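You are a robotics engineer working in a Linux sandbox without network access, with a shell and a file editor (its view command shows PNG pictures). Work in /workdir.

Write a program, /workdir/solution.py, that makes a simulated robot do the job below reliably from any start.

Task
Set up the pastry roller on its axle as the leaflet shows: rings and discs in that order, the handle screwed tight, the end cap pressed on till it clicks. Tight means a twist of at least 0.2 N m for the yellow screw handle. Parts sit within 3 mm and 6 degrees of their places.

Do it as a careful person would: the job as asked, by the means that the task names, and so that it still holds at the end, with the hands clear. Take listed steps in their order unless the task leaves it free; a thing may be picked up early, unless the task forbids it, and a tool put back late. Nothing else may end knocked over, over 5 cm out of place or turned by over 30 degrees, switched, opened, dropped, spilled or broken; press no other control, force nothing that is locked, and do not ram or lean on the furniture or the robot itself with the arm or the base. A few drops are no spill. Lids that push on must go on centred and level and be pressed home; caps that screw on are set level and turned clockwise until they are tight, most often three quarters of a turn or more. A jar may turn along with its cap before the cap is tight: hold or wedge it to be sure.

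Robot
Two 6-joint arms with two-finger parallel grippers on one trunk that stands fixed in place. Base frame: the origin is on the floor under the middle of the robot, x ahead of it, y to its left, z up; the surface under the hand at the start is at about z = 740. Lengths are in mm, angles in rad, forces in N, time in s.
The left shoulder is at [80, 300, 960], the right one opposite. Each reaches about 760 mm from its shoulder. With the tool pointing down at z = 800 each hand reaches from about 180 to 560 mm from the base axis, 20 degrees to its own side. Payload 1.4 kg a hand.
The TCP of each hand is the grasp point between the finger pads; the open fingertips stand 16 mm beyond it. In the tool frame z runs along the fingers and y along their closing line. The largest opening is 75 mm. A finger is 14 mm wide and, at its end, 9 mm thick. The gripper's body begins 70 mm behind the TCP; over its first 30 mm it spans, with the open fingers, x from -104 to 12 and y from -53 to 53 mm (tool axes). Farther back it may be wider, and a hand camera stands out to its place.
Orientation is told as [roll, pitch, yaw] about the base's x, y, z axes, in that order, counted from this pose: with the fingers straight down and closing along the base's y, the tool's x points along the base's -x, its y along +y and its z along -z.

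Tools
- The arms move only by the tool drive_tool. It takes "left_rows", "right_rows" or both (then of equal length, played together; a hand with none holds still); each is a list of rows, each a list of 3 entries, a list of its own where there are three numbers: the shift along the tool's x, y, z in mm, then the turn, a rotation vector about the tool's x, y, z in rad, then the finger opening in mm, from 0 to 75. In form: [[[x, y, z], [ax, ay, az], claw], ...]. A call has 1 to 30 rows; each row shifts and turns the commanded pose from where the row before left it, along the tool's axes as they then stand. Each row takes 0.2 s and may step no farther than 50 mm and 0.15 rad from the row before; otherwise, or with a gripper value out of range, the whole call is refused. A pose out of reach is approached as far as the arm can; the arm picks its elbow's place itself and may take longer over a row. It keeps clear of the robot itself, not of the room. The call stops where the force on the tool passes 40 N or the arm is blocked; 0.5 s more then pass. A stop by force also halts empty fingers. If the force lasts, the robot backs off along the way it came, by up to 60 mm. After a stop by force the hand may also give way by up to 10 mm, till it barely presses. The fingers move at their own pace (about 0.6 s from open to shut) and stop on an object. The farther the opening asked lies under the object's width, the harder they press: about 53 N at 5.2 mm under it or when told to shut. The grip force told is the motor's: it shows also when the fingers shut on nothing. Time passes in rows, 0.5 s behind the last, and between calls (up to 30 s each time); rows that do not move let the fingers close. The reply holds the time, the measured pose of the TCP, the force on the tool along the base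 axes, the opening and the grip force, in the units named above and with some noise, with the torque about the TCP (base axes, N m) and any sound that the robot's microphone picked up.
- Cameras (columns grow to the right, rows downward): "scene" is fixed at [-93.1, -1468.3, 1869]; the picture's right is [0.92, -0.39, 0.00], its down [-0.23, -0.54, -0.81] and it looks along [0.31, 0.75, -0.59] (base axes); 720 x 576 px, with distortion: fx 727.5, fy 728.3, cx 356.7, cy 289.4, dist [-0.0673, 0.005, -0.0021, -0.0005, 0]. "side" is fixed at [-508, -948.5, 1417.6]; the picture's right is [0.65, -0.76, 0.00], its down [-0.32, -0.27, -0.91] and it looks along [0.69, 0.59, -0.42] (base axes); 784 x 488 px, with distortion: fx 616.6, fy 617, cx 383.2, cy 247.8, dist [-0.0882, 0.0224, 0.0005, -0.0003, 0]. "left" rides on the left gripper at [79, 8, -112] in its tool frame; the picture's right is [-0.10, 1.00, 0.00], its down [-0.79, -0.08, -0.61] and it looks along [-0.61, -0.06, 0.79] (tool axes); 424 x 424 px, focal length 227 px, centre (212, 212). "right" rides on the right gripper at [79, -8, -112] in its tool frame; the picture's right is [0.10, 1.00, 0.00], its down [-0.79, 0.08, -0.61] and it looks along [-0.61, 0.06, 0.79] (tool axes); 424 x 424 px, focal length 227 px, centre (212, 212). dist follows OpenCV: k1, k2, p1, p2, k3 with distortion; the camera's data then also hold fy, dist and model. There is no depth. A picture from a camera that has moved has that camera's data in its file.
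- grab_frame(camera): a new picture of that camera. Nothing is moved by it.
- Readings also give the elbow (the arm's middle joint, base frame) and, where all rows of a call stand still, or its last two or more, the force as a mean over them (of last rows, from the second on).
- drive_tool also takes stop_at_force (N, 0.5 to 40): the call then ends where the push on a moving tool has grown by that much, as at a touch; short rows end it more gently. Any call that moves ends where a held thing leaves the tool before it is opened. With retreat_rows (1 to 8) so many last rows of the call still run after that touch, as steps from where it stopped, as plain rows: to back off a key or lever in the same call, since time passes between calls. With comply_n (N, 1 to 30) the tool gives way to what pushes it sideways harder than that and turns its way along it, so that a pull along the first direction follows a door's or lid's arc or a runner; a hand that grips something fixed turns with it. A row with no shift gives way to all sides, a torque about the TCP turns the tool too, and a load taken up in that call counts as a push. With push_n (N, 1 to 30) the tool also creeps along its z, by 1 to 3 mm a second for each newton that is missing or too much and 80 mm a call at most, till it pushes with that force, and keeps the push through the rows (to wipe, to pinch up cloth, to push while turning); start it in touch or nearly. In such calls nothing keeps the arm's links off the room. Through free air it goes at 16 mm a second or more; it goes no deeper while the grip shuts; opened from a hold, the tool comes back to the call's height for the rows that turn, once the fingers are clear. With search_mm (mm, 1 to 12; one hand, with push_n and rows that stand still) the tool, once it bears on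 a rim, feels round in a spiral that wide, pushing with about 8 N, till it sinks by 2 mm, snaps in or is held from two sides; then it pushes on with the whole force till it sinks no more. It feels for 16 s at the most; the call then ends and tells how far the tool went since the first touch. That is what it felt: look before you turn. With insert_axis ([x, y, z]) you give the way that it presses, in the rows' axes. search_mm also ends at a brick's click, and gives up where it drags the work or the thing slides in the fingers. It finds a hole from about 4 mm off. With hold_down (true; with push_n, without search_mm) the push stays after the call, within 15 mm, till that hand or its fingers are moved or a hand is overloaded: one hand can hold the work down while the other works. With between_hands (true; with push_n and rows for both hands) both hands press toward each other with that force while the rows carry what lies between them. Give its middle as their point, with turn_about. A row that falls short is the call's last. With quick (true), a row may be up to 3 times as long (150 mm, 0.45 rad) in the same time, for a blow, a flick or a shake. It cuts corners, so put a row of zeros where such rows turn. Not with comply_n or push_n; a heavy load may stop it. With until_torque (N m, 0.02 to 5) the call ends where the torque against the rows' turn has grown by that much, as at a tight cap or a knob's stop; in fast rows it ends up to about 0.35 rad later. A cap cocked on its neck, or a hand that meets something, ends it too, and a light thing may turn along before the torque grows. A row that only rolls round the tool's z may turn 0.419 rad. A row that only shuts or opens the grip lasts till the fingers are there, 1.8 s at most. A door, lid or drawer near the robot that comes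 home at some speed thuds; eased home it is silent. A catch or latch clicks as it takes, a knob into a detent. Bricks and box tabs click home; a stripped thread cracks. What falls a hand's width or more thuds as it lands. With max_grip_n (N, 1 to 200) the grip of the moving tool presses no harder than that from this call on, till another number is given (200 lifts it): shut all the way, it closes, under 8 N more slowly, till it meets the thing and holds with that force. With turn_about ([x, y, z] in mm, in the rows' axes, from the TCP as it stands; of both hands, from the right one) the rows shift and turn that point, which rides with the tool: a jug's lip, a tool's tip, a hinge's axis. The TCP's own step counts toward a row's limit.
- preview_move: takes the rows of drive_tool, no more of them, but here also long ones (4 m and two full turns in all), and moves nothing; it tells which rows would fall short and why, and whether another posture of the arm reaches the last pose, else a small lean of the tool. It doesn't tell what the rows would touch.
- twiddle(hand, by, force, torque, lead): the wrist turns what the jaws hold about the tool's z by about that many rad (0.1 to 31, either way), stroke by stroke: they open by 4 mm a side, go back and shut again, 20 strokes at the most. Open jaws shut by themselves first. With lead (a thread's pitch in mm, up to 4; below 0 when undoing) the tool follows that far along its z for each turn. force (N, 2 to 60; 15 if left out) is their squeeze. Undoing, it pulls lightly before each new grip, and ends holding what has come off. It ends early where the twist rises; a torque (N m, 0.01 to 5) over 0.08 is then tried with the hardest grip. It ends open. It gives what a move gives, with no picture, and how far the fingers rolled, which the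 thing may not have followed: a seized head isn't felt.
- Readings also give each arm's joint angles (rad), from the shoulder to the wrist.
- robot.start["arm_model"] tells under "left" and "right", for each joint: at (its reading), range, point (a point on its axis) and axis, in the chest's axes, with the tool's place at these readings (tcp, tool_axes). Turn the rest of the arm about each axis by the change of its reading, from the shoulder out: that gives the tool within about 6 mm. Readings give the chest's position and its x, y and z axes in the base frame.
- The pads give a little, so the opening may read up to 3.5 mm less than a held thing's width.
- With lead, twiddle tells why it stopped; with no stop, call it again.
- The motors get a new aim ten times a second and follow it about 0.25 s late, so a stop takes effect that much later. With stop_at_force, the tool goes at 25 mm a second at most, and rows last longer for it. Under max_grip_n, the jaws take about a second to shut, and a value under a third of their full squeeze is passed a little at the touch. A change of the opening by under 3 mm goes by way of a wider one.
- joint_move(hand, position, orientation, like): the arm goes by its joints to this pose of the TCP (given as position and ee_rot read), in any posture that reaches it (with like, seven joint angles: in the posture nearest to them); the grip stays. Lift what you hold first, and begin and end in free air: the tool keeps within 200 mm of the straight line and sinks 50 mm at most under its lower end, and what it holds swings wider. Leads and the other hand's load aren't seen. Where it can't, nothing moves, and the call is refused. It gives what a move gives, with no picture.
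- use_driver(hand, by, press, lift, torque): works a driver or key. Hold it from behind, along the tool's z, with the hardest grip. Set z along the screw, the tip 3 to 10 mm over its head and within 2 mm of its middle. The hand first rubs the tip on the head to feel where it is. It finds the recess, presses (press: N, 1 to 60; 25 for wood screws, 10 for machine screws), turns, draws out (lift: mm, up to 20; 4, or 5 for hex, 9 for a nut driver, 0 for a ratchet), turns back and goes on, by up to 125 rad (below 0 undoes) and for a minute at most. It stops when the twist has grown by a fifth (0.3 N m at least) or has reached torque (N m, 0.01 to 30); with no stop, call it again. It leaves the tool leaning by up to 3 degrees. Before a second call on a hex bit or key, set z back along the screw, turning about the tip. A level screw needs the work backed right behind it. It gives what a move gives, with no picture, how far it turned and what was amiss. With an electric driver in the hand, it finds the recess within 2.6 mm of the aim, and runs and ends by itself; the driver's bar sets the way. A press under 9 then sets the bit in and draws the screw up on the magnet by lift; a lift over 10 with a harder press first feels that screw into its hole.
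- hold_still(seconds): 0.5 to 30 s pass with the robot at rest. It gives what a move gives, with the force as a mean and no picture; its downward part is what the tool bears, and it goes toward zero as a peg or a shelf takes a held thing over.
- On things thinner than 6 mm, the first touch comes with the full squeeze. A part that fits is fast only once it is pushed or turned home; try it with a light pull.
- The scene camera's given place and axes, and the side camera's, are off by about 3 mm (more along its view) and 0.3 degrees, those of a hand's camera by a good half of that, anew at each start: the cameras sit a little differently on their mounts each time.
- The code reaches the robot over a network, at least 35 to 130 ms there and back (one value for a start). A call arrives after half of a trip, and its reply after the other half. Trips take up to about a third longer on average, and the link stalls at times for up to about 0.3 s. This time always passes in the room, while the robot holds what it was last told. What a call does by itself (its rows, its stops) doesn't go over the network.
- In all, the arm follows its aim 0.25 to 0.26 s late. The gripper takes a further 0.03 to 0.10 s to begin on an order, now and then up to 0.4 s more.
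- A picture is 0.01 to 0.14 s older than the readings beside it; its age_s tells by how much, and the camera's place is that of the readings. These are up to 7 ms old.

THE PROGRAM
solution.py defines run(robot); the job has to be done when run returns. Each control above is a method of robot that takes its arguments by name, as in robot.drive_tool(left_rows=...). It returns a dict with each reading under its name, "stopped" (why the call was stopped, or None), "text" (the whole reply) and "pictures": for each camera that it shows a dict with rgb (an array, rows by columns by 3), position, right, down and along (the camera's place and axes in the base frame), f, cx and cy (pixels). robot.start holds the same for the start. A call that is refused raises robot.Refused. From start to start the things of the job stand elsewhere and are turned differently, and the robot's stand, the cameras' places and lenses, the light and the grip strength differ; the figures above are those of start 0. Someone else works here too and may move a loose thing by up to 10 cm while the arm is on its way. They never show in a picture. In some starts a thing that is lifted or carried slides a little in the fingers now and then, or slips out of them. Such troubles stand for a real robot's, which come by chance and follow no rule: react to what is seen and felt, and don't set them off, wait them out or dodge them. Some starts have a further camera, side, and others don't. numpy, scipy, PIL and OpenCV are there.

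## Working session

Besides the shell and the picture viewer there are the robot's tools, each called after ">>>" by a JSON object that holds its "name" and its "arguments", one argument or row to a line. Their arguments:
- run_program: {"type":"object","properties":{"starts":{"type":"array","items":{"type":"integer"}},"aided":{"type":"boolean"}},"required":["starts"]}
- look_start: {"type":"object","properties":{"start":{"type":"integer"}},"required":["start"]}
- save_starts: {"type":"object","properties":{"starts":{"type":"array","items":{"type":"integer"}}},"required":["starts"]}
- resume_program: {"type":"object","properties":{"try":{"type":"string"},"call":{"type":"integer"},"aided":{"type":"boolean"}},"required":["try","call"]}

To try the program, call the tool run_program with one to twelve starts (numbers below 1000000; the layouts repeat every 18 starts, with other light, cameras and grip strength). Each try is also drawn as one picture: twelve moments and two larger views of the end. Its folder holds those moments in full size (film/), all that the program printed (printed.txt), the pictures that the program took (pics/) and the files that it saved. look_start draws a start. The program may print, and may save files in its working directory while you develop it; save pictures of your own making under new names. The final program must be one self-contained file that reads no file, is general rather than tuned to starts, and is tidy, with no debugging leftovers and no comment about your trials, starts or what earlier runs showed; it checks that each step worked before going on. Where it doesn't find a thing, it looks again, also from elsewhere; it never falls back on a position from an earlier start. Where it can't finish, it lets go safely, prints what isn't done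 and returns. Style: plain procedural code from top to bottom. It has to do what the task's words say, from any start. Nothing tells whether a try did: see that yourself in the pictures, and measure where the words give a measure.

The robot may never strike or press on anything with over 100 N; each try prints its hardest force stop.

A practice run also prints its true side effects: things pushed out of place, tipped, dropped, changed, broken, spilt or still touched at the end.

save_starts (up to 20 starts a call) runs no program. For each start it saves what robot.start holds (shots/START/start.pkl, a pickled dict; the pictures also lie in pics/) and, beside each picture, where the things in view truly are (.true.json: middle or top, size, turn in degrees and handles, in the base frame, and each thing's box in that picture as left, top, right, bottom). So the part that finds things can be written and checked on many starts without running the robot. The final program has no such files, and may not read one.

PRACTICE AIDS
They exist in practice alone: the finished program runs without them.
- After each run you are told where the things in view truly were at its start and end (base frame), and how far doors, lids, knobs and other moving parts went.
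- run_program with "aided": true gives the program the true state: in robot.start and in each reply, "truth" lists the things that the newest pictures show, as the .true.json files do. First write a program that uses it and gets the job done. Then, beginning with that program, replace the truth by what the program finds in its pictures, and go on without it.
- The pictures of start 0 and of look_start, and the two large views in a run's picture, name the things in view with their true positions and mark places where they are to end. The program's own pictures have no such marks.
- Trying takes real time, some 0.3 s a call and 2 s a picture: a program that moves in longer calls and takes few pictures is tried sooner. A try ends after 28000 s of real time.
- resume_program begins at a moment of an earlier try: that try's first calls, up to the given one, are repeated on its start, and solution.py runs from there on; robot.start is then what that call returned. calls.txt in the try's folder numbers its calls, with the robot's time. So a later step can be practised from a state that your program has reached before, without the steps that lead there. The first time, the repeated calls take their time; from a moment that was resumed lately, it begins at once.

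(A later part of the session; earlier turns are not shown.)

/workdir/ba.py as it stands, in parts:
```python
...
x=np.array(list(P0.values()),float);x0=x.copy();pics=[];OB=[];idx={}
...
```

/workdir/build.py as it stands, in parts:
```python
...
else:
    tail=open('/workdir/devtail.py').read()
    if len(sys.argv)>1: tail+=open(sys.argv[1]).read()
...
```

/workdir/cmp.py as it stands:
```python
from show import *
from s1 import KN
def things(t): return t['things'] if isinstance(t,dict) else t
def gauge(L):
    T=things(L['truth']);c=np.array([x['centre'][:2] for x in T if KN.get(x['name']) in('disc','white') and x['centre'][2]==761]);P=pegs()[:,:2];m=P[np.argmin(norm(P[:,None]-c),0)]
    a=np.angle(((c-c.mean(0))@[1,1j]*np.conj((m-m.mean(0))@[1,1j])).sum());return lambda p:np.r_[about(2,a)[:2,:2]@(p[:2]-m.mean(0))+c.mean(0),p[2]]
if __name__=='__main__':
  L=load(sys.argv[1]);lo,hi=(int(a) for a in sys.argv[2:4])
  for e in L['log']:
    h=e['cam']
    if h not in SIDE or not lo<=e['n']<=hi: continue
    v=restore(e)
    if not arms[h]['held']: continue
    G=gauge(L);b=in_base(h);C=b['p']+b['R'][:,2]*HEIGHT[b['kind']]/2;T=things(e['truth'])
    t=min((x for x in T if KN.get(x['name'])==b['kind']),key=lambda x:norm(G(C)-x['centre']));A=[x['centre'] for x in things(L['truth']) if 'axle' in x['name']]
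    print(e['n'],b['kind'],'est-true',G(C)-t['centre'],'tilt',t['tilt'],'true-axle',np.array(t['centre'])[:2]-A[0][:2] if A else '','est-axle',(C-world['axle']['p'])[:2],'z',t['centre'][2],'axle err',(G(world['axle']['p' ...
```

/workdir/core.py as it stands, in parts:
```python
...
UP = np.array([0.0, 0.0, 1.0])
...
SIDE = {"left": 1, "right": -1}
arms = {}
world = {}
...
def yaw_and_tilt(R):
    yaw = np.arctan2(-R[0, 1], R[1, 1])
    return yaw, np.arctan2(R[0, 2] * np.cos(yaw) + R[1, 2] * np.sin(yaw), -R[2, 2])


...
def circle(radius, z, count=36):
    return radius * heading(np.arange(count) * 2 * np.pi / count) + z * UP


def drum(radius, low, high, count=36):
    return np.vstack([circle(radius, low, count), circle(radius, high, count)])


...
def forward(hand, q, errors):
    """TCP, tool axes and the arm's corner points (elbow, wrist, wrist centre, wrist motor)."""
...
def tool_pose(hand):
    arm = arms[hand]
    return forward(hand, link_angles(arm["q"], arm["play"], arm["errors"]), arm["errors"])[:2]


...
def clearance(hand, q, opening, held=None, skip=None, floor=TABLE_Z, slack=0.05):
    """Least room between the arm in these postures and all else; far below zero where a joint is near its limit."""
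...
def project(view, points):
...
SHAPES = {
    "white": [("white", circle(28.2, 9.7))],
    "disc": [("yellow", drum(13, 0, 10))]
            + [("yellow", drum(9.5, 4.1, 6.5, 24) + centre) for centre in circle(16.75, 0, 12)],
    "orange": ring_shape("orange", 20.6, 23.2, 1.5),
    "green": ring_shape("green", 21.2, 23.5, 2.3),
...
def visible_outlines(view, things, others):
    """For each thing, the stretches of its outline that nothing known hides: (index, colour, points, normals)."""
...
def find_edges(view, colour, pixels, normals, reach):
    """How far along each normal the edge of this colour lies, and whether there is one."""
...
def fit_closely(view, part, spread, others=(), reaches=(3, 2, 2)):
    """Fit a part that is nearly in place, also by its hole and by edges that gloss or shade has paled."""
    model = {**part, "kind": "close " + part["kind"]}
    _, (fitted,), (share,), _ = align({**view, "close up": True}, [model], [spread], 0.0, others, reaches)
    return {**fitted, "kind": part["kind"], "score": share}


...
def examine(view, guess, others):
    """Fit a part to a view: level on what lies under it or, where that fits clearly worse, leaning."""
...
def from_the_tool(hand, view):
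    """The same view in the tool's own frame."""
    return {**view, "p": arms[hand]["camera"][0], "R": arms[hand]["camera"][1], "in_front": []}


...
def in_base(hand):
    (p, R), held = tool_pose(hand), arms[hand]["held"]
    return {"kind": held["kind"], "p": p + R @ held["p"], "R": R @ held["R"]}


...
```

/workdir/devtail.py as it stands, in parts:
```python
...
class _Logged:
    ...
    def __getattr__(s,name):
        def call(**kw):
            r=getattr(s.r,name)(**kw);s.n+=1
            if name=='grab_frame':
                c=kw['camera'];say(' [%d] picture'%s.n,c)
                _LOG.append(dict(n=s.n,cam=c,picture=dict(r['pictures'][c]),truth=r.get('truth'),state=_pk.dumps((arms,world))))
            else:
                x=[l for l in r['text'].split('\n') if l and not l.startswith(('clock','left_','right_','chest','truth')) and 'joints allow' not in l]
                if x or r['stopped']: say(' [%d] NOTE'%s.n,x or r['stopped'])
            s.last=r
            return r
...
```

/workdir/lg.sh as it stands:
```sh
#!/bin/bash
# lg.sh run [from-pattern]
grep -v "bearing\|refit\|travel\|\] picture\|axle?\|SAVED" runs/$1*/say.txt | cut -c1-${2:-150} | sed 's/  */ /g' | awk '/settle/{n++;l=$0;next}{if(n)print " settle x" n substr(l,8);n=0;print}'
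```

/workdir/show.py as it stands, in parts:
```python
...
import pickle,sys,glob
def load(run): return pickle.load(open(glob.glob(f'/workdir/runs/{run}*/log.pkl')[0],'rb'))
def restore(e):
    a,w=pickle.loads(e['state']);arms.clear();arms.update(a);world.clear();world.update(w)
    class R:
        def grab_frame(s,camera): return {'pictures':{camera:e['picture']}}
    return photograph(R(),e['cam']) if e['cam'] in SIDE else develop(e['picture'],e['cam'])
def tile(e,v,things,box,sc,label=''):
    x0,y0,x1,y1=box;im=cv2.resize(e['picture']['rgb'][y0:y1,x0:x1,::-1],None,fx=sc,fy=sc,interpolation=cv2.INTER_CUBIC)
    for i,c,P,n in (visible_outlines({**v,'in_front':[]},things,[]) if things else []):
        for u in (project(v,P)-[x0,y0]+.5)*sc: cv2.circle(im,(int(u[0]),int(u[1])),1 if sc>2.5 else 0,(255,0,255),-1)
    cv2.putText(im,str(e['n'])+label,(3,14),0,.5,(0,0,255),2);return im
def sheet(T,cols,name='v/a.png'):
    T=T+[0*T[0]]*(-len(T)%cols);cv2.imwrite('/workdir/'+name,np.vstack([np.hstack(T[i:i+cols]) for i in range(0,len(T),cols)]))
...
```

>>> {"name": "run_program", "arguments": {
  "starts": [0,3,1,15],
  "aided": true
}}

```text
start 0: the program ran to its end; ended at 376 s after 212 calls; force stops 0; side effects: roller handle is still touched; picture: runs/010_start0/film.png
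truly, at the start (base frame, mm): white guide ring middle [401.0, -313.0, 761.0], turned -94.0 degrees; yellow fluted disc middle [328.0, -135.0, 761.0], turned -94.0 degrees; orange ribbed ring middle [521.0, -450.0, 749.0], turned -167.0 degrees; yellow fluted disc middle [407.0, -227.0, 761.0], turned -94.0 degrees; green dotted ring middle [475.0, -41.0, 749.0], turned 1.0 degrees; yellow fluted disc middle [487.0, -320.0, 761.0], turned -94.0 degrees; blue grooved ring middle [320.0, -406.0, 749.0], turned 18.0 degrees; yellow fluted disc middle [322.0, -221.0, 761.0], turned -94.0 degrees; white guide ring middle [500.0, -148.0, 761.0], turned -94.0 degrees; yellow screw handle middle [624.0, -367.0, 772.0], turned 151.0 degrees; black end cap middle [489.0, -537.0, 749.0], turned -15.0 degrees; roller axle middle [388.0, -432.0, 844.0], turned -90.0 degrees; clear gift box middle [383.0, 278.0, 758.0], turned -90.0 degrees; yellow pineapple cookie middle [326.0, 126.0, 757.0], turned -90.0 degrees; brown cocoa cookie middle [392.0, 126.0, 757.0], turned -90.0 degrees; red divider strip middle [517.0, 373.0, 760.0], turned -90.0 degrees
truly, at the end (base frame, mm): white guide ring middle [388.0, -432.0, 819.0], turned -143.0 degrees; yellow fluted disc middle [388.0, -432.0, 829.0], turned -157.0 degrees; orange ribbed ring middle [388.0, -432.0, 843.0], turned -140.0 degrees; yellow fluted disc middle [388.0, -432.0, 884.0], turned -127.0 degrees; green dotted ring middle [388.0, -432.0, 870.0], turned -50.0 degrees; yellow fluted disc middle [388.0, -432.0, 912.0], turned -67.0 degrees; blue grooved ring middle [388.0, -432.0, 898.0], turned 34.0 degrees; yellow fluted disc middle [388.0, -432.0, 857.0], turned -157.0 degrees; white guide ring middle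 [388.0, -432.0, 922.0], turned -76.0 degrees; yellow screw handle middle [619.0, -365.0, 802.0], turned 151.0 degrees; black end cap middle [489.0, -537.0, 749.0], turned -15.0 degrees; leaflet middle [767.0, -279.0, 873.0], turned -91.0 degrees; roller axle middle [388.0, -432.0, 844.0], turned -90.0 degrees; wooden peg board middle [406.0, -228.0, 751.0], turned -95.0 degrees; clear gift box middle [383.0, 278.0, 758.0], turned -90.0 degrees; yellow pineapple cookie middle [590.0, 60.0, 757.0], turned -90.0 degrees

start 3: the program ran to its end; ended at 565 s after 303 calls; force stops 0; side effects: roller handle is still touched; picture: runs/010_start3/film.png
truly, at the start (base frame, mm): white guide ring middle [442.0, 25.0, 761.0], turned -48.0 degrees; yellow fluted disc middle [263.0, 96.0, 761.0], turned -48.0 degrees; orange ribbed ring middle [519.0, -25.0, 749.0], turned -25.0 degrees; yellow fluted disc middle [385.0, 89.0, 761.0], turned -48.0 degrees; green dotted ring middle [670.0, 55.0, 749.0], turned -82.0 degrees; yellow fluted disc middle [506.0, 83.0, 761.0], turned -48.0 degrees; blue grooved ring middle [400.0, -77.0, 754.0], turned -55.0 degrees; yellow fluted disc middle [321.0, 32.0, 761.0], turned -48.0 degrees; white guide ring middle [392.0, 211.0, 761.0], turned -48.0 degrees; yellow screw handle middle [578.0, -155.0, 772.0], turned -90.0 degrees; black end cap middle [514.0, -210.0, 749.0], turned -32.0 degrees; wooden peg board middle [385.0, 89.0, 751.0], turned -48.0 degrees; roller axle middle [509.0, -102.0, 844.0], turned -45.0 degrees; yellow pineapple cookie middle [164.0, 249.0, 757.0], turned -45.0 degrees; brown cocoa cookie middle [211.0, 296.0, 757.0], turned -45.0 degrees; brown cocoa cookie middle [117.0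, 202.0, 757.0], turned -45.0 degrees
truly, at the end (base frame, mm): white guide ring middle [509.0, -102.0, 922.0], turned -58.0 degrees; yellow fluted disc middle [509.0, -102.0, 884.0], turned 4.0 degrees; orange ribbed ring middle [509.0, -102.0, 843.0], turned 29.0 degrees; yellow fluted disc middle [509.0, -102.0, 857.0], turned -56.0 degrees; green dotted ring middle [508.0, -102.0, 870.0], turned -86.0 degrees; yellow fluted disc middle [509.0, -102.0, 912.0], turned -87.0 degrees; blue grooved ring middle [509.0, -102.0, 898.0], turned -101.0 degrees; yellow fluted disc middle [509.0, -101.0, 829.0], turned -85.0 degrees; white guide ring middle [509.0, -102.0, 819.0], turned -111.0 degrees; yellow screw handle middle [573.0, -156.0, 805.0], turned -85.0 degrees; black end cap middle [514.0, -210.0, 749.0], turned -32.0 degrees; roller axle middle [509.0, -102.0, 844.0], turned -45.0 degrees; wooden peg board middle [382.0, 90.0, 751.0], turned -48.0 degrees; brown cocoa cookie middle [257.0, 436.0, 757.0], turned -45.0 degrees; yellow pineapple cookie middle [211.0, 389.0, 757.0], turned -45.0 degrees; yellow pineapple cookie middle [304.0, 389.0, 757.0], turned -45.0 degrees

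start 1: the program ran to its end; ended at 353 s after 176 calls; force stops 0; side effects: none; picture: runs/010_start1/film.png
truly, at the start (base frame, mm): white guide ring middle [414.0, 55.0, 761.0], turned -41.0 degrees; yellow fluted disc middle [228.0, 104.0, 761.0], turned -41.0 degrees; orange ribbed ring middle [443.0, 287.0, 749.0], turned 53.0 degrees; yellow fluted disc middle [349.0, 111.0, 761.0], turned -41.0 degrees; green dotted ring middle [336.0, -60.0, 754.0], turned -30.0 degrees; yellow fluted disc middle [471.0, 119.0, 761.0], turned -41.0 degrees; blue grooved ring middle [528.0, 233.0, 749.0], turned -140.0 degrees; yellow fluted disc middle [292.0, 47.0, 761.0], turned -41.0 degrees; white guide ring middle [341.0, 233.0, 761.0], turned -41.0 degrees; yellow screw handle middle [588.0, 71.0, 772.0], turned -118.0 degrees; black end cap middle [660.0, 45.0, 749.0], turned 178.0 degrees; roller axle middle [474.0, -66.0, 844.0], turned -45.0 degrees; brown cocoa cookie middle [175.0, 331.0, 757.0], turned -45.0 degrees; yellow pineapple cookie middle [269.0, 424.0, 757.0], turned -45.0 degrees; yellow pineapple cookie middle [129.0, 284.0, 757.0], turned -45.0 degrees; wooden peg board middle [349.0, 111.0, 751.0], turned -41.0 degrees
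truly, at the end (base frame, mm): white guide ring middle [473.0, -66.0, 819.0], turned -102.0 degrees; yellow fluted disc middle [227.0, 104.0, 761.0], turned -41.0 degrees; orange ribbed ring middle [474.0, -66.0, 843.0], turned 14.0 degrees; yellow fluted disc middle [473.0, -66.0, 829.0], turned -76.0 degrees; green dotted ring middle [474.0, -66.0, 871.0], turned -18.0 degrees; yellow fluted disc middle [470.0, 119.0, 761.0], turned -41.0 degrees; blue grooved ring middle [528.0, 233.0, 749.0], turned -140.0 degrees; yellow fluted disc middle [474.0, -66.0, 857.0], turned 4.0 degrees; white guide ring middle [341.0, 233.0, 761.0], turned -41.0 degrees; yellow screw handle middle [588.0, 71.0, 772.0], turned -118.0 degrees; black end cap middle [660.0, 45.0, 749.0], turned 178.0 degrees; roller axle middle [474.0, -66.0, 844.0], turned -45.0 degrees; wooden peg board middle [349.0, 111.0, 751.0], turned -41.0 degrees; leaflet middle [614.0, 344.0, 873.0], turned -46.0 degrees
bot.drive_tool(**{hand + "_rows": rows[first:first + 30]}, **options)
  File "solution.py", line 1494, in call
    r=getattr(s.r,name)(**kw);s.n+=1
    return self._answer()
           ~~~~~~~~~~~~^^
Refused: row 1 steps farther than a row can; nothing moved

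start 15: the program ran to its end; ended at 559 s after 280 calls; force stops 0; side effects: roller handle is still touched; picture: runs/010_start15/film.png
truly, at the start (base frame, mm): white guide ring middle [389.0, 120.0, 761.0], turned -44.0 degrees; yellow fluted disc middle [205.0, 178.0, 761.0], turned -44.0 degrees; orange ribbed ring middle [489.0, 18.0, 749.0], turned 46.0 degrees; yellow fluted disc middle [327.0, 180.0, 761.0], turned -44.0 degrees; green dotted ring middle [586.0, 73.0, 749.0], turned 112.0 degrees; yellow fluted disc middle [449.0, 182.0, 761.0], turned -44.0 degrees; blue grooved ring middle [411.0, 332.0, 749.0], turned 136.0 degrees; yellow fluted disc middle [267.0, 118.0, 761.0], turned -44.0 degrees; white guide ring middle [325.0, 302.0, 761.0], turned -44.0 degrees; yellow screw handle middle [546.0, 153.0, 772.0], turned -138.0 degrees; black end cap middle [558.0, -103.0, 749.0], turned 47.0 degrees; roller axle middle [438.0, -31.0, 844.0], turned -45.0 degrees; wooden peg board middle [327.0, 180.0, 751.0], turned -44.0 degrees; brown cocoa cookie middle [140.0, 366.0, 757.0], turned -45.0 degrees; long cookie tray middle [117.0, 390.0, 744.0], turned -45.0 degrees; yellow pineapple cookie middle [233.0, 460.0, 757.0], turned -45.0 degrees
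truly, at the end (base frame, mm): white guide ring middle [438.0, -31.0, 819.0], turned -91.0 degrees; yellow fluted disc middle [438.0, -31.0, 912.0], turned -117.0 degrees; orange ribbed ring middle [438.0, -32.0, 843.0], turned 32.0 degrees; yellow fluted disc middle [438.0, -31.0, 857.0], turned -83.0 degrees; green dotted ring middle [438.0, -32.0, 870.0], turned 82.0 degrees; yellow fluted disc middle [438.0, -31.0, 884.0], turned -100.0 degrees; blue grooved ring middle [438.0, -31.0, 898.0], turned 90.0 degrees; yellow fluted disc middle [438.0, -31.0, 829.0], turned -70.0 degrees; white guide ring middle [439.0, -31.0, 922.0], turned -85.0 degrees; yellow screw handle middle [543.0, 156.0, 801.0], turned -138.0 degrees; black end cap middle [558.0, -103.0, 749.0], turned 47.0 degrees; leaflet middle [617.0, 348.0, 873.0], turned -49.0 degrees; roller axle middle [438.0, -31.0, 844.0], turned -45.0 degrees; wooden peg board middle [327.0, 180.0, 751.0], turned -44.0 degrees; yellow pineapple cookie middle [233.0, 460.0, 757.0], turned -45.0 degrees
```

```bash
cd /workdir; tail -qn1 runs/010*/say.txt; grep -h "NOTE\|NO WAY\|SEARCH\|stir\|SAVED a_[9h]" runs/010*/say.txt | cut -c1-260 | sed 's/  */ /g'; grep -B12 Traceback runs/010_start1/say.txt | cut -c1-200| sed 's/  */ /g'; grep "File.*in " runs/010_start1/say.txt | sed 's/.*in //' | tr '\n' ' '; for s in 0 3 15; do grep -A12 "PLAN handle" runs/010_start$s/say.txt | grep "seen\|hold\|grip\|PLAN" | cut -c1-170 | sed 's/  */ /g'; done
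```

```text
calls 212 real 448.8105638027191 cpu 73.646281839
calls 175 real 420.0939931869507 cpu 90.368909159
calls 280 real 698.2438645362854 cpu 120.759285691
calls 303 real 737.6179933547974 cpu 126.201906742
SAVED a_9 at call 204
SAVED a_h at call 212
 SEARCH cap [657. 42. 748.]
 SEARCH orange [485.9 9.8 740. ]
SAVED a_9 at call 270
SAVED a_h at call 280
 stir 2 [ 3.41 -1.76 6.78] [ 1.8 -0.1 1.6]
 stir 4 [ 3.53 -1.58 6.11] [2.9 1.1 4.8]
 stir 6 [4.2 0.14 6.86] [3.7 1.3 5.3]
 stir 1.5 [-1.65 2.48 -6.29] [ 3.1 -3. -0.1]
SAVED a_9 at call 292
SAVED a_h at call 303
 hold [10.49 -0.13 18.47] [-0.06 0.09 0.14] [-0. -0.01 0. ] 0.79 0.79 43.0
 settle [-0.52 0.01 -2.65]
 settle [-0.03 0.69 -2.18]
 settle [-0.26 1.34 -1.11]
 settle [0.68 0.35 2.43]
 settle [0.18 0.18 2.57]
 settle [0.6 0.59 1.52]
 settle [ 0.17 -1.58 -0.1 ]
 settle [-1.2 -0.48 -0.89]
 sink [1.85 0.08 3.49] [ 4.3 -2.8 1.1]
 sink [ 0.64 -0.04 0.46] [ 2.2 -1.5 0.5]
 down 77.0 [ 2.19 -1.97 -47.13] [-3.1 2.6 7. ]
Traceback (most recent call last):
run run stack_part let_go draw_back glide trace follow call call _answer PLAN handle [ 625.18 -375.11 740. ] ('right', np.float64(-0.016520050657900076), np.float64(0.5235987755982988), None)
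 seen handle [ 622.86 -374.8 736.51] [-2.32 0.31 -3.49] [-0.01 -0. 1. ] 0.87 False [0.98 0.87 0.84]
 grip 23.1 [-0.5 0.63 -2.42]
 hold [16.16 -0.05 32.43] [-10.22 0.05 1.71] [ 0.02 0. -0.01] 0.35 0.79 23.1
PLAN handle [ 584.2 -158.01 740. ] ('right', np.float64(1.1605428998685103), np.float64(0.8726646259971648), array([388.03, 27.32, 748. ]))
PLAN handle [ 584.2 -158.01 740. ] ('right', np.float64(1.1605428998685103), np.float64(0.8726646259971648), None)
 seen handle [ 584.81 -151.94 740. ] [0.61 6.07 0. ] [0. 0. 1.] 0.89 True [0.85 0.83 0.89]
 grip 22.9 [ 0.67 0.09 -1.4 ]
 hold [26.8 0.07 24.89] [ 0.05 0.53 -2.68] [ 0. -0.01 -0. ] 0.83 0.83 22.9
PLAN handle [542.78 141.85 740. ] ('left', np.float64(-0.7358427246123163), np.float64(0.5235987755982988), None)
 seen handle [543.37 143.86 740. ] [0.59 2.01 0. ] [0. 0. 1.] 0.98 True [0.96 0.86 0.98]
 grip 23.2 [-0.4 -1.01 -0.1 ]
 hold [18.41 0.01 33.82] [-1.26 -0.11 -0.49] [ 0.1 0. -0.05] 0.77 0.85 23.2
```

```bash
cd /workdir; grep -A22 "PLAN green" runs/010_start1/say.txt | grep -v settle | cut -c1-200| sed 's/  */ /g'; tail -8 runs/010_start1/calls.txt; cat > t20.py <<'E'
from show import *
L=load('010_start1');a,w=L['state'];arms.update(a);world.update(w)
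for h in SIDE: a=arms[h];print(h,a['q'],a['aim'],a['bias'],forward(h,a['q'],a['errors'])[0],forward(h,a['aim'],a['errors'])[0],np.degrees(yaw_and_tilt(tool_pose(h)[1])),a['force'],clearance(h,a['q'][None],68))
print(world['axle']['p'],[e['n'] for e in L['log']][-5:])
E
python3 t20.py; python3 cmp.py 010_start1 150 180; python3 - <<'E'
import cv2,glob,numpy as np
f=sorted(glob.glob('/workdir/runs/010_start1/film/*'))
im=cv2.imread('/workdir/runs/010_start1/film.png');cv2.imwrite('/workdir/v/a.png',im[600:])
E
```

```text
PLAN green [334.86 -57.4 746.91] ('left', np.float64(-0.9152157402125516), np.float64(0.5235987755982988), None)
 travel left 2 22.0 [331.68 -58.8 808.86]
 [146] picture left
 bearing left [-0.94 0.7 0.77] [ 0.16 -0.24 0.03] [0. 0.67 0. 0. ]
 refit 17 [ 0.15 -0.08 -0.1 -0.12 0.35 -0.06 0.51 1.36] rms 0.96
 seen green [334.25 -58.6 745.01] [-0.61 -1.2 -1.91] [-0.15 -0.14 0.98] 0.87 False [0.95 0.87]
 grip 43.0 [ 0.36 -3.54 1.03]
 [158] picture left
 hold [11.87 0.09 17.07] [-1.15 -0.17 1.21] [-0.04 0.01 0.03] 0.78 0.86 43.0
 travel left 2 22.0 [469.92 -65.89 984.16]
 [160] picture left
 hold [10.72 -0.08 18.28] [-0.23 -0.05 0.19] [-0.01 -0.01 0. ] 0.78 0.78 43.0
 bearing left [ 0.35 -0.52 4.7 ] [ 0.98 0.83 -0. ] [0. 0.61 0. 0. ]
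 refit 18 [-0.08 0.09 -3.31 -3.38 -0.09 0.01 -0.47 0.26] rms 1.01
 [162] picture left
 hold [10.49 -0.13 18.47] [-0.06 0.09 0.14] [-0. -0.01 0. ] 0.79 0.79 43.0
168 342.2 s drive_tool
169 343.0 s drive_tool
170 343.7 s drive_tool
171 344.5 s drive_tool
172 346.0 s drive_tool
173 348.0 s drive_tool
174 351.1 s drive_tool
175 352.7 s drive_tool
left [ 0.26  0.79  1.44  0.47  1.31 -0.53] [ 0.26  0.77  1.42  0.48  1.31 -0.53] [-0.   -0.01 -0.01  0.01 -0.   -0.  ] [538.7  145.75 808.21] [544.76 143.16 824.93] [-48.44  29.18] [-0.3  0.  -1.2] [64.91]
right [-0.8  -0.29  1.71  1.38  1.57  0.  ] [-0.81 -0.3   1.7   1.39  1.58  0.  ] [-0.   -0.   -0.    0.01  0.   -0.  ] [ 205.84 -463.21 1068.69] [ 202.34 -463.87 1072.86] [-45.13  19.52] [ 0.9  0.1 -0.3] [166.28]
[433.86 -38.38 740.  ] [258, 260, 270, 272, 280]
153 green est-true [-1.   0.5  1.4] tilt 1 true-axle [146. 101.] est-axle [144.1 100.9] z 776.0 axle err [1.1 0.4]
155 green est-true [ 0.9  0.1 -1.4] tilt 1 true-axle [-2. -3.] est-axle [-2.1 -3.2] z 974.0 axle err [1.1 0.4]
157 green est-true [-0.   1.1 -1. ] tilt 1 true-axle [ 0. -3.] est-axle [-1.  -2.1] z 959.0 axle err [1.  0.2]
174 disc est-true [-1.4 -0.5  0.7] tilt 1 true-axle [ 14. 214.] est-axle [ 12.  213.2] z 803.0 axle err [1.  0.3]
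176 disc est-true [ 1.2 -0.2 -0.4] tilt 0 true-axle [-2.  1.] est-axle [-1.8  0.6] z 969.0 axle err [1.  0.3]
178 disc est-true [0.7 0.3 0.4] tilt 0 true-axle [0. 0.] est-axle [-0.4  0.1] z 957.0 axle err [1.  0.2]
```

View /workdir/v/a.png

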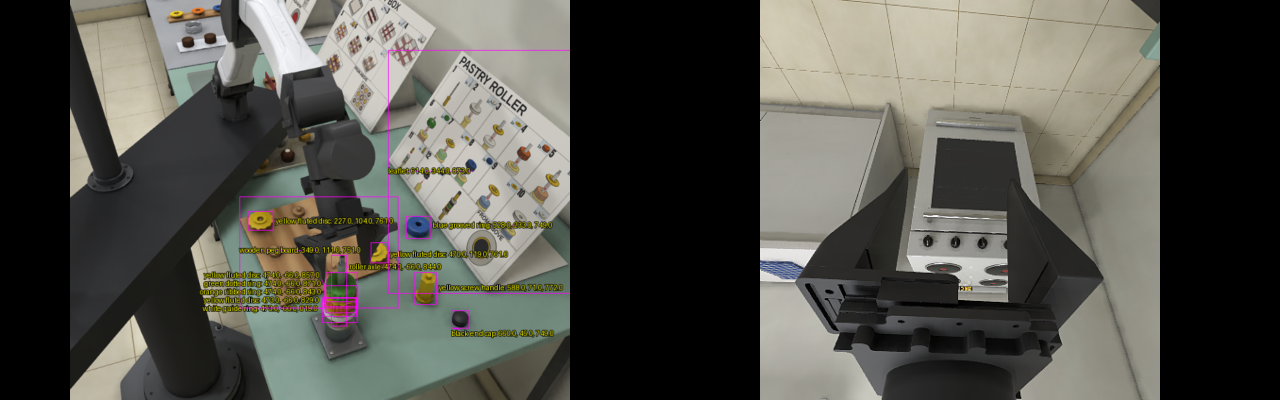

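```bash
cd /workdir; sed -i "s#glob.glob(f'/workdir/runs/{run}\*/log.pkl')\[0\]#sorted(glob.glob(f'/workdir/runs/{run}*/log.pkl'),key=len)[0]#" show.py; sed -i 's#runs/$1\*/say.txt#runs/$1/say.txt#' lg.sh; python3 t20.py; python3 cmp.py 010_start1 150 180; python3 show.py 010_start1 146,158,160,162 100,0,324,300 1.4 4
```

```text
left [0.74 0.69 1.21 0.56 1.57 0.01] [0.74 0.75 1.24 0.51 1.58 0.01] [-0.   -0.   -0.01 -0.    0.   -0.  ] [469.46 -66.3  916.74] [469.91 -66.38 881.22] [-41.79  36.14] [-1.   0.9  0.4] [26.84]
right [-0.8  -0.29  1.7   1.38  1.57 -0.01] [-0.8  -0.3   1.69  1.39  1.58  0.  ] [ 0.  0. -0.  0.  0. -0.] [ 204.07 -456.8  1068.94] [ 202.01 -456.42 1072.95] [-46.08  20.44] [ 0.6 -1.6  0.6] [156.89]
[470.91 -66.77 740.  ] [144, 146, 158, 160, 162]
158 green est-true [-1.3  2.   1.8] tilt 12 true-axle [-141.    7.] est-axle [-141.9   10.3] z 782.0 axle err [-0.4 -0.1]
160 green est-true [-0.1  0.9 -0.5] tilt 3 true-axle [-3. -6.] est-axle [-2.8 -5. ] z 973.0 axle err [-0.4 -0.1]
162 green est-true [-0.7  0.6  2. ] tilt 2 true-axle [-1. -2.] est-axle [-1.4 -1.2] z 952.0 axle err [-0.3 -0.1]
```

View /workdir/v/a.png

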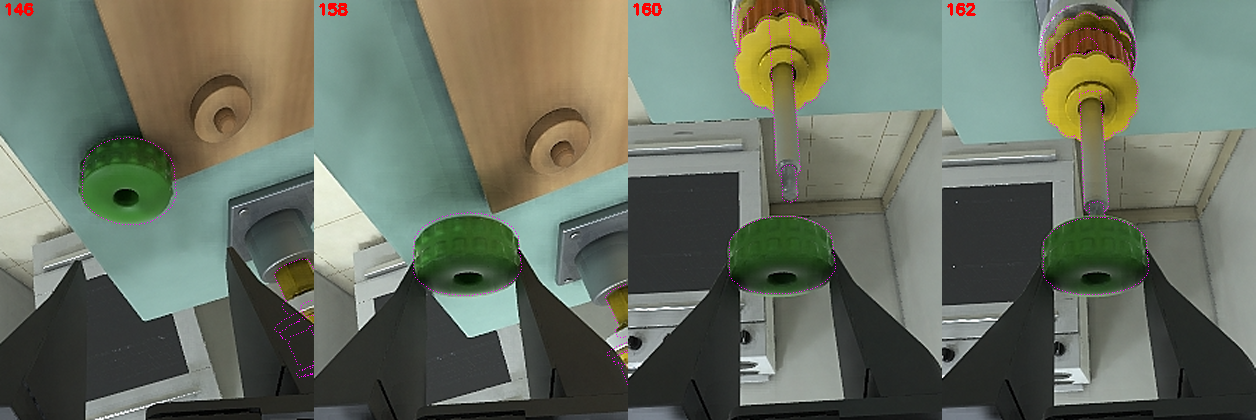

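```bash
cd /workdir; python3 - <<'E'
s=open('devtail.py').read()
s=s.replace("not l.startswith(('clock','left_','right_','chest','truth'))","l.split(':')[0] not in _STD")
s=s.replace("_LOG=[]","_LOG=[];_STD=['clock','chest position','chest axes','truth']+[h+'_'+k for h in SIDE for k in ('position','ee_rot','wrist_force','ft_torque','width','gripper_force','joint angles','elbow')]")
open('devtail.py','w').write(s)
E
grep -A16 "PLAN handle" runs/010_start0/say.txt | cut -c1-170| sed 's/  */ /g'; python3 cmp.py 010_start0 212 212;  python3 cmp.py 010_start3 300 303;  python3 cmp.py 010_start15 280 280; cat > t21.py <<'E'
from show import *
T=[]
for r in ('010_start0','010_start3','010_start15'):
    L=load(r)
    for e in L['log'][-2:]:
        v=restore(e);h=e['cam'];th=world['parts']
        if arms[h]['held']: a,w=L['state'];arms.update(a);th=[in_base(h)]
        T.append(tile(e,v,th,[130,60,300,300],2.4))
sheet(T[::2]+T[1::2],3)
E
python3 t21.py
```

```text
PLAN handle [ 625.18 -375.11 740. ] ('right', np.float64(-0.016520050657900076), np.float64(0.5235987755982988), None)
 travel right 1 22.0 [ 623.68 -375.08 823.6 ]
 [206] picture right
 bearing right [0. 0. 0.] [0. 0. 0.] [0. 0.]
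 seen handle [ 622.86 -374.8 736.51] [-2.32 0.31 -3.49] [-0.01 -0. 1. ] 0.87 False [0.98 0.87 0.84]
 settle [-1.02 0.54 0.24]
 grip 23.1 [-0.5 0.63 -2.42]
 [212] picture right
 hold [16.16 -0.05 32.43] [-10.22 0.05 1.71] [ 0.02 0. -0.01] 0.35 0.79 23.1
SAVED a_h at call 212
calls 212 real 448.8105638027191 cpu 73.646281839
212 handle est-true [-3.  -1.9 -3.5] tilt 1 true-axle [231.  67.] est-axle [228.1  62.3] z 802.0 axle err [ 0.9 -0.6]
303 handle est-true [4.4 6.6 1.5] tilt 1 true-axle [ 64. -54.] est-axle [ 65.3 -50.4] z 805.0 axle err [2.7 2.3]
280 handle est-true [-0.3 -1.3  1.7] tilt 1 true-axle [105. 187.] est-axle [105.8 184.7] z 800.0 axle err [-0.8  0.8]
```

View /workdir/v/a.png

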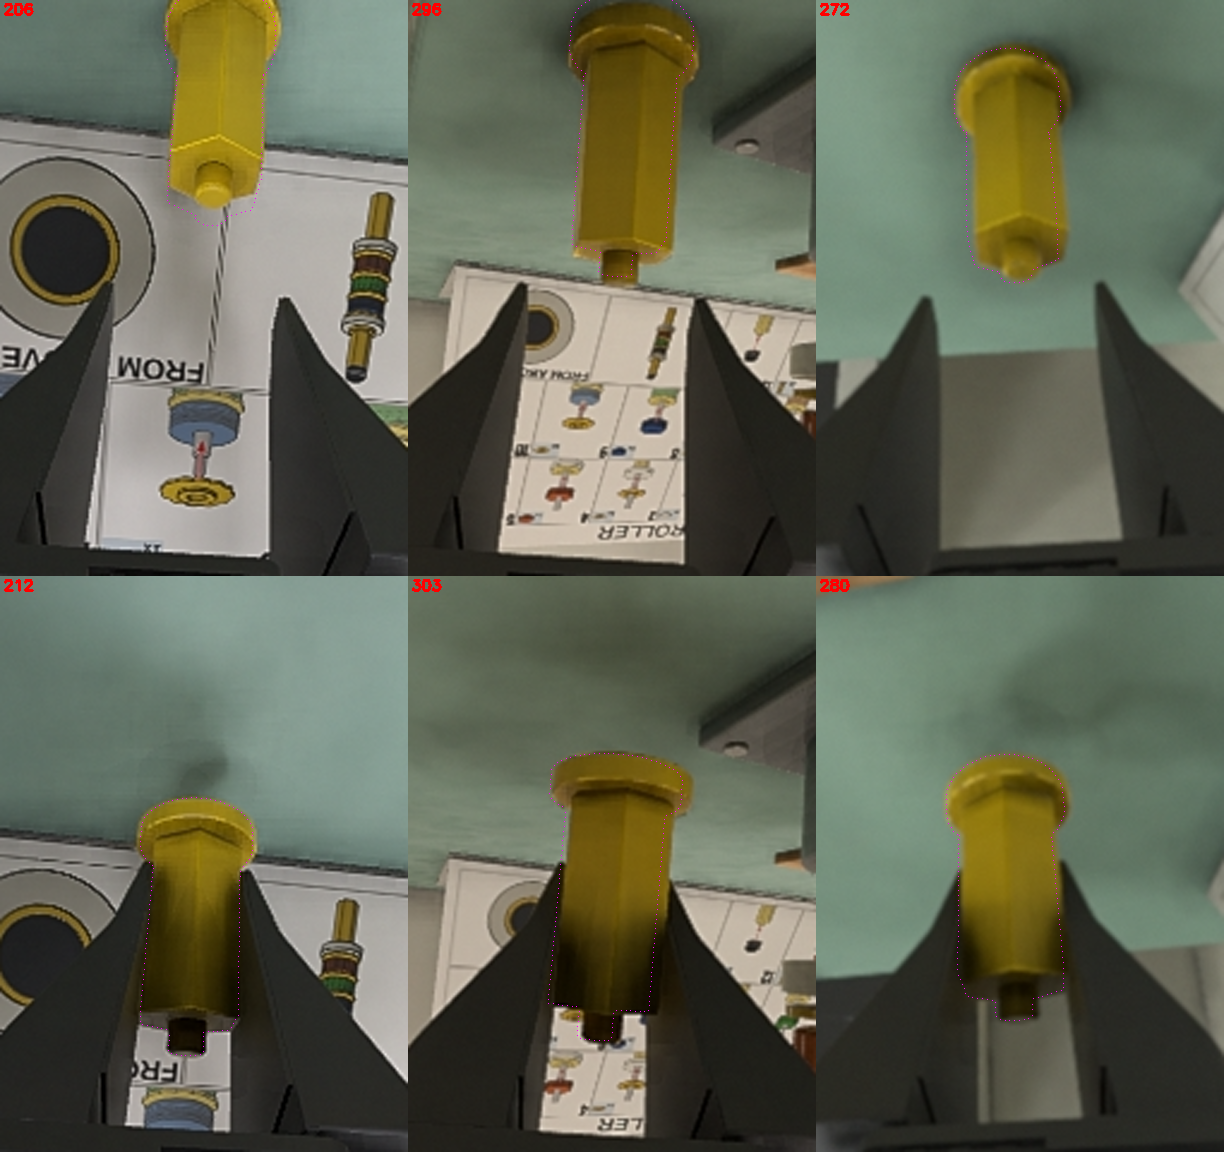

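```bash
cd /workdir; cat > t22.py <<'E'
from show import *
from cmp import gauge,things
for r in ('010_start0','010_start3','010_start15'):
    L=load(r)
    for e in L['log'][-2:]:
        v=restore(e);h=e['cam'];G=gauge(L);p,R=tool_pose(h)
        t=[x for x in things(e['truth']) if 'handle' in x['name']][0]
        print(e['n'],arms[h]['q'],'tcp',G(p),'aim',G(forward(h,arms[h]['aim'],arms[h]['errors'])[0]),np.degrees(yaw_and_tilt(R)),'true',t['centre'],t['tilt'],t['yaw'],t.get('size'),'rel',(np.array(t['centre'])-32*UP-G(p))@R, arms[h]['camera'][0])
E
python3 t22.py | sed 's/  */ /g'; sed -n 1,60p ba.py
```

```text
206 [-0.1 1.1 0.7 0.8 1.5 -0.1] tcp [ 629.1 -369.4 835. ] aim [ 624.2 -363.6 820.7] [-1. 31.8] true [624.0, -367.0, 772.0] 0 151.0 [34.0, 34.0, 64.0] rel [54.4 2.4 78. ] [ 78.3 -7.3 -110.6]
212 [-0.1 1.1 0.8 0.8 1.5 -0.1] tcp [ 614. -366.9 802.7] aim [ 620.3 -370.4 819.2] [ 0.5 29. ] true [619.0, -365.0, 802.0] 1 151.0 [34.0, 34.0, 64.0] rel [11.5 1.7 31. ] [ 78.3 -7.3 -110.6]
296 [ 0.1 0.9 1.3 0.5 0.9 -0.9] tcp [ 578.6 -161.8 822.5] aim [ 579.5 -155.5 820.2] [66. 49.8] true [578.0, -155.0, 772.0] 0 -90.0 [34.0, 34.0, 64.0] rel [59.2 2.8 57.8] [ 77.5 -9. -109.5]
303 [ 0.1 0.9 1.3 0.4 0.9 -0.9] tcp [ 576.7 -151.2 811.1] aim [ 582. -152.6 825.2] [65.2 49.5] true [573.0, -156.0, 805.0] 1 -85.0 [34.0, 34.0, 64.0] rel [32.8 1.1 20.2] [ 77.5 -9. -109.5]
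272 [ 0.3 0.8 1.4 0.5 1.4 -0.4] tcp [545.3 148.8 823.1] aim [543.8 153. 817.1] [-42.2 30. ] true [546.0, 153.0, 772.0] 0 -138.0 [34.0, 34.0, 64.0] rel [43.5 4.1 70.8] [ 78.8 7.3 -111.7]
280 [ 0.3 0.8 1.4 0.5 1.3 -0.5] tcp [542.1 155.4 808.2] aim [547.8 151.6 824.9] [-48.4 29.2] true [543.0, 156.0, 800.0] 1 -138.0 [34.0, 34.0, 64.0] rel [19.5 1.3 35.2] [ 78.8 7.3 -111.7]
from show import *
import core
from s1 import tr,KN
P0=dict(f=227,cx=211.5,cy=211.5,bh=122,bt=8,wr=27.8,wz=9.7,lc=17.5,lr=9,l0=3.5,l1=6.5,hub=13,
 fr=17,f0=70,f1=74,hx=13,h0=44,rod=6,sh=187,th=4,tip=201,
 o1=22.2,o2=23.4,oz=1.2,g1=22.2,g2=23.4,gz=1.2,b1=22.6,b2=23.8,bz=1.2,
 hf=17,hz=5,hh=13.9,ht=57,sp=4.5,cr=14,cz=14,ct=10,ctz=17)
N=list(P0)
def shapes(x):
    d=type('o',(),dict(zip(N,x)))
    ring=lambda c,a,b,z:[(c,np.vstack([drum(a,0,18),drum(b,z,18-z)]))]
    return {"white":[("white",circle(d.wr,d.wz))],
    "disc":[("yellow",drum(d.hub,0,10))]+[("yellow",drum(d.lr,d.l0,d.l1,24)+c) for c in circle(d.lc,0,12)],
    "orange":ring("orange",d.o1,d.o2,d.oz),"green":ring("green",d.g1,d.g2,d.gz),"blue":ring("blue",d.b1,d.b2,d.bz),
    "handle":[("yellow",drum(d.hf,0,d.hz)),("yellow",drum(d.hh,d.hz,d.ht,6)),("yellow",drum(d.sp,d.ht,64))],
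    "cap":[("black",np.vstack([drum(d.cr,0,d.cz),circle(d.ct,d.ctz)]))],
    "board":[("wood",slab(d.bh,d.bt,d.bt))],
    "axle":[("yellow",drum(d.fr,d.f0,d.f1)),("yellow",drum(d.hx,d.h0,d.f0)),("any",drum(d.rod,d.f1,d.sh)),("any",drum(d.th,d.sh,d.tip))]}
x=np.array(list(P0.values()),float);x0=x.copy();pics=[];OB=[];idx={}
X=pickle.load(open('cal.pkl','rb'))
for st in(0,8,15):
    L=pickle.load(open(f'runs/004_start{st}/log.pkl','rb'));T=tr(st);world.clear()
    c=np.array([T[k]['centre'][:2] for k in(0,1,3,5,7,8)])@[1,1j];g=np.round((c-c[2])*np.exp(-1j*np.radians(T[3]['yaw']))/86)*86
    a=np.angle(((c-c.mean())*(g-g.mean()).conj()).sum());c0=(c-g*np.exp(1j*a)).mean();n0=len(OB)
    OB.append((new_thing('board',[c0.real,c0.imag,740],a),[1e-3]*6))
    for k,z in zip((0,1,3,5,7,8),c0+g*np.exp(1j*a)): OB.append((new_thing(KN[T[k]['name']],[z.real,z.imag,756],a),[.05,.05,1e-3,1e-5,1e-5,.02]))
    for t in T+[t for t in L[0]['truth'] if 'axle' in t['name'] and not any('axle' in y['name'] for y in T)] if isinstance(L[0]['truth'],list) else T:
        k=KN.get(t['name'],t['name'][-4:])
        if k in('orange','green','blue','handle','cap','axle') and not t['tilt']: OB.append((new_thing(k,[*t['centre'][:2],740],np.radians(t['yaw'])),[.3,.3,1e-3,1e-5,1e-5,.02]))
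    P=[list(d['pictures'].items())[0] for d in L[1:] if d['tag']=='pic' and list(d['pictures'])[0] in SIDE]
    for c,(h,p) in zip([c for c in X if c['s']==st],P):
        v=develop(p,h);meet_arm(L[0],h);pl,ax=arms[h]['told'];v['p']=v['p']+c['x'][:3];v['R']=rotation(c['x'][3:])@v['R'];R=v['R']@ax.T
        v['in_front']=[v['p']-R@pl+q@R.T for q in finger_pair(FINGER*[1.05,1.1,1]+[1,-2,3],75)+[PALM]];v['masks']={k:m.astype('u1') for k,m in v['masks'].items() if k in('white','yellow','orange','green','blue','black','wood')};v['image']=v['image'].astype('f2')
        pics.append([v,list(range(n0,len(OB)))])
def full(v): return {**v,'image':v['image'].astype('f4'),'masks':{k:m.astype('f4') for k,m in v['masks'].items()}}
SHAPES.update(shapes(x))
for k in('disc','handle'):
    sc=[]
    for ph in(0,SYMMETRY[k]/2):
        sc.append(np.mean([align(full(v),[{**OB[i][0],'R':OB[i][0]['R']@about(2,ph)}],[[1.5,1.5,0,0,0,0]])[2][0] for v,I in pics[::4] for i in I if OB[i][0]['kind']==k]))
    print(k,'phase',sc)
    if sc[1]>sc[0]:
        for o,_ in OB:
            if o['kind']==k: o['R']=o['R']@about(2,SYMMETRY[k]/2)
O=np.zeros((len(OB),6));ns=len(N);n=ns+6*len(OB)
for it,reach in enumerate((3,2.5,2,2,2)):
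    S0=shapes(x);SHAPES.update(S0);DS=[shapes(x+0.02*e) for e in np.eye(ns)];H=np.zeros((n,n));b=np.zeros(n);back=[];stat={}
    for pc in pics:
        v,I=pc;v['f']=np.array([x[0]]*2);v['centre']=x[1:3].copy();w=full(v);th=[nudged(OB[i][0],O[i]) for i in I];J=[];r=[];nm=[]
        for j,col,pts,nr in visible_outlines(w,th,[]):
            u=project(w,pts);o,f=find_edges(w,col,u,nr,reach)
            if f.sum()<2: continue
            pts,nr,u,o=pts[f],nr[f],u[f],o[f];t=th[j];k=t['kind']
            ps=[p for _,p in pieces(t)];sup=[(project(w,p)@nr.T) for p in ps];m=np.argmin([abs(s.max(0)-(u*nr).sum(1)).mean() for s in sup]);am=sup[m].argmax(0)
            sl=np.stack([((project(w,pts+.1*e)-u)*nr).sum(1) for e in np.eye(3)],1)*10;row=np.zeros((len(o),6+n))
            row[:,:6]=-np.c_[sl,np.cross(pts-w['p'],sl)];row[:,6+ns+6*I[j]:12+ns+6*I[j]]=np.c_[sl,np.cross(pts-t['p'],sl)]
            row[:,6]=((u-w['centre'])*nr).sum(1)/x[0];row[:,7:9]=nr
            for a in range(3,ns): row[:,6+a]=(((DS[a][k][m][1]-S0[k][m][1])[am]@t['R'].T)*sl).sum(1)/.02
            J.append(row);r.append(o);stat.setdefault(k+str(m if k!='disc' else ''),[]).append(o)
        if not J: back.append(None);continue
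```

```bash
cd /workdir; cat > t23.py <<'E'
from show import *
T=[]
for r in ('010_start0','010_start3','010_start15'):
    L=load(r);e=L['log'][-1]
    v=restore(e);h=e['cam'];a,w=L['state'];held=a[h]['held'];vt={**from_the_tool(h,v),'close up':True}
    m={**held,'kind':'close handle'};x0,y0,x1,y1=172,125,252,260;sc=5.2
    g=np.uint8(255*(e['picture']['rgb'][y0:y1,x0:x1,::-1]/255.)**0.55)
    im=cv2.resize(g,None,fx=sc,fy=sc,interpolation=cv2.INTER_CUBIC)
    for i,c,P,n in visible_outlines(vt,[m],[]):
        px=project(vt,P);off,f=find_edges(vt,c,px,n,2)
        for u,o,ff,nn in zip(px,off,f,n):
            a=(u-[x0,y0]+.5)*sc;cv2.circle(im,(int(a[0]),int(a[1])),1,(255,0,255) if ff else (0,0,255),-1)
    T.append(im)
sheet(T,3)
E
python3 t23.py
```

```text
(no output)
```

View /workdir/v/a.png

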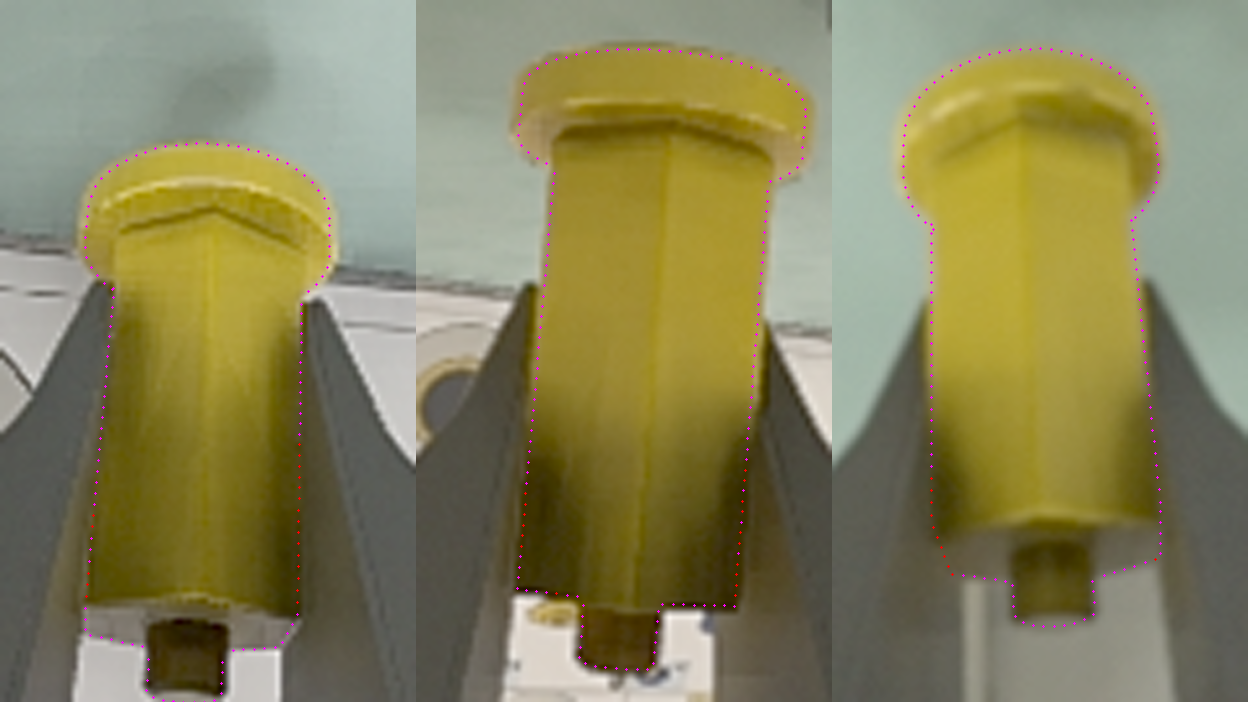

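```bash
cd /workdir; cat > t24.py <<'E'
from show import *
from cmp import gauge,things
import core
from scipy.optimize import minimize
V=[]
for r in ('010_start0','010_start3','010_start15'):
    L=load(r);a,w=L['state']
    e=L['log'][-1];v=restore(e);h=e['cam'];G=gauge(L);p,R=tool_pose(h);t=[x for x in things(e['truth']) if 'handle' in x['name']][0]
    V.append([{**from_the_tool(h,v),'close up':True},a[h]['held'],(np.array(t['centre'])-32*UP-G(p))@R,R])
    e=L['log'][-2];v=restore(e);pt=[q for q in world['parts'] if q['kind']=='handle'][0];pt=examine(v,pt,[]);t=[x for x in things(e['truth']) if 'handle' in x['name']][0]
    V.append([{**v,'close up':True},pt,np.array(t['centre'])-32*UP-G(pt['p'])+pt['p'],np.eye(3)])
def shape(x): return [("yellow",np.vstack([drum(x[0]-x[6],0,x[1]),drum(x[0],x[6],x[1]-x[6])])),("yellow",drum(x[2],x[1],x[3],6)),("yellow",drum(x[4],x[3],x[5]))]
x=np.array([17,6,13.86,56,4.2,64,0.8]);pr=np.array([.05,1,.1,2,.5,.3,.5]);x0=x.copy()
def res(x,poses):
    SHAPES['close handle']=shape(x);o=[]
    for (v,*_),ps in zip(V,poses):
        for i,c,P,n in visible_outlines(v,[{**ps,'kind':'close handle'}],[]):
            off,f=find_edges(v,c,project(v,P),n,2);o.append(np.where(f,np.minimum(off**2,1),1))
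    return np.concatenate(o).mean()
poses=[v[1] for v in V]
def cost(x):
    SHAPES['close handle']=shape(x)
    P=[fit_closely(v[0],p,[4,4,4,.05,.05,.1],(),(3,2,2)) for v,p in zip(V,poses)]
    return res(x,P)+0.002*(((x-x0)/pr)**2).sum(),P
best,poses=cost(x)
for it in range(3):
    for i in range(len(x)):
        for sg in (1,-1):
            while True:
                y=x.copy();y[i]+=sg*pr[i]*0.4/(it+1);c,P=cost(y)
                if c<best-1e-4: best,x,poses=c,y,P
                else: break
    print(x,best)
for v,p in zip(V,poses): print(v[3]@(p['p']-v[2]),v[3]@p['R'][:,2],p['score'])
E
python3 t24.py
```

```text
[17.   6.  13.9 56.   4.6 64.   0.8] 0.21182091101387915
[17.   6.  13.9 56.8  4.6 64.   0.8] 0.2025330430165405
[17.   6.  13.9 56.8  4.6 64.   0.8] 0.2025330430165405
[ 7.1 -1.7 -0.9] [-0. -0.  1.] 0.8368794326241135
[-1.5  0.2 -6.4] [ 0. -0.  1.] 0.9705882352941176
[2.5 4.4 3.3] [ 0. -0.  1.] 0.8727272727272727
[1.3 3.2 1.4] [-0. -0.  1.] 0.967741935483871
[ 0.4 -2.6  1.5] [-0.   0.1  1. ] 0.8620689655172413
[ 1.6 -1.9 -2. ] [ 0. -0.  1.] 0.9921259842519685
```

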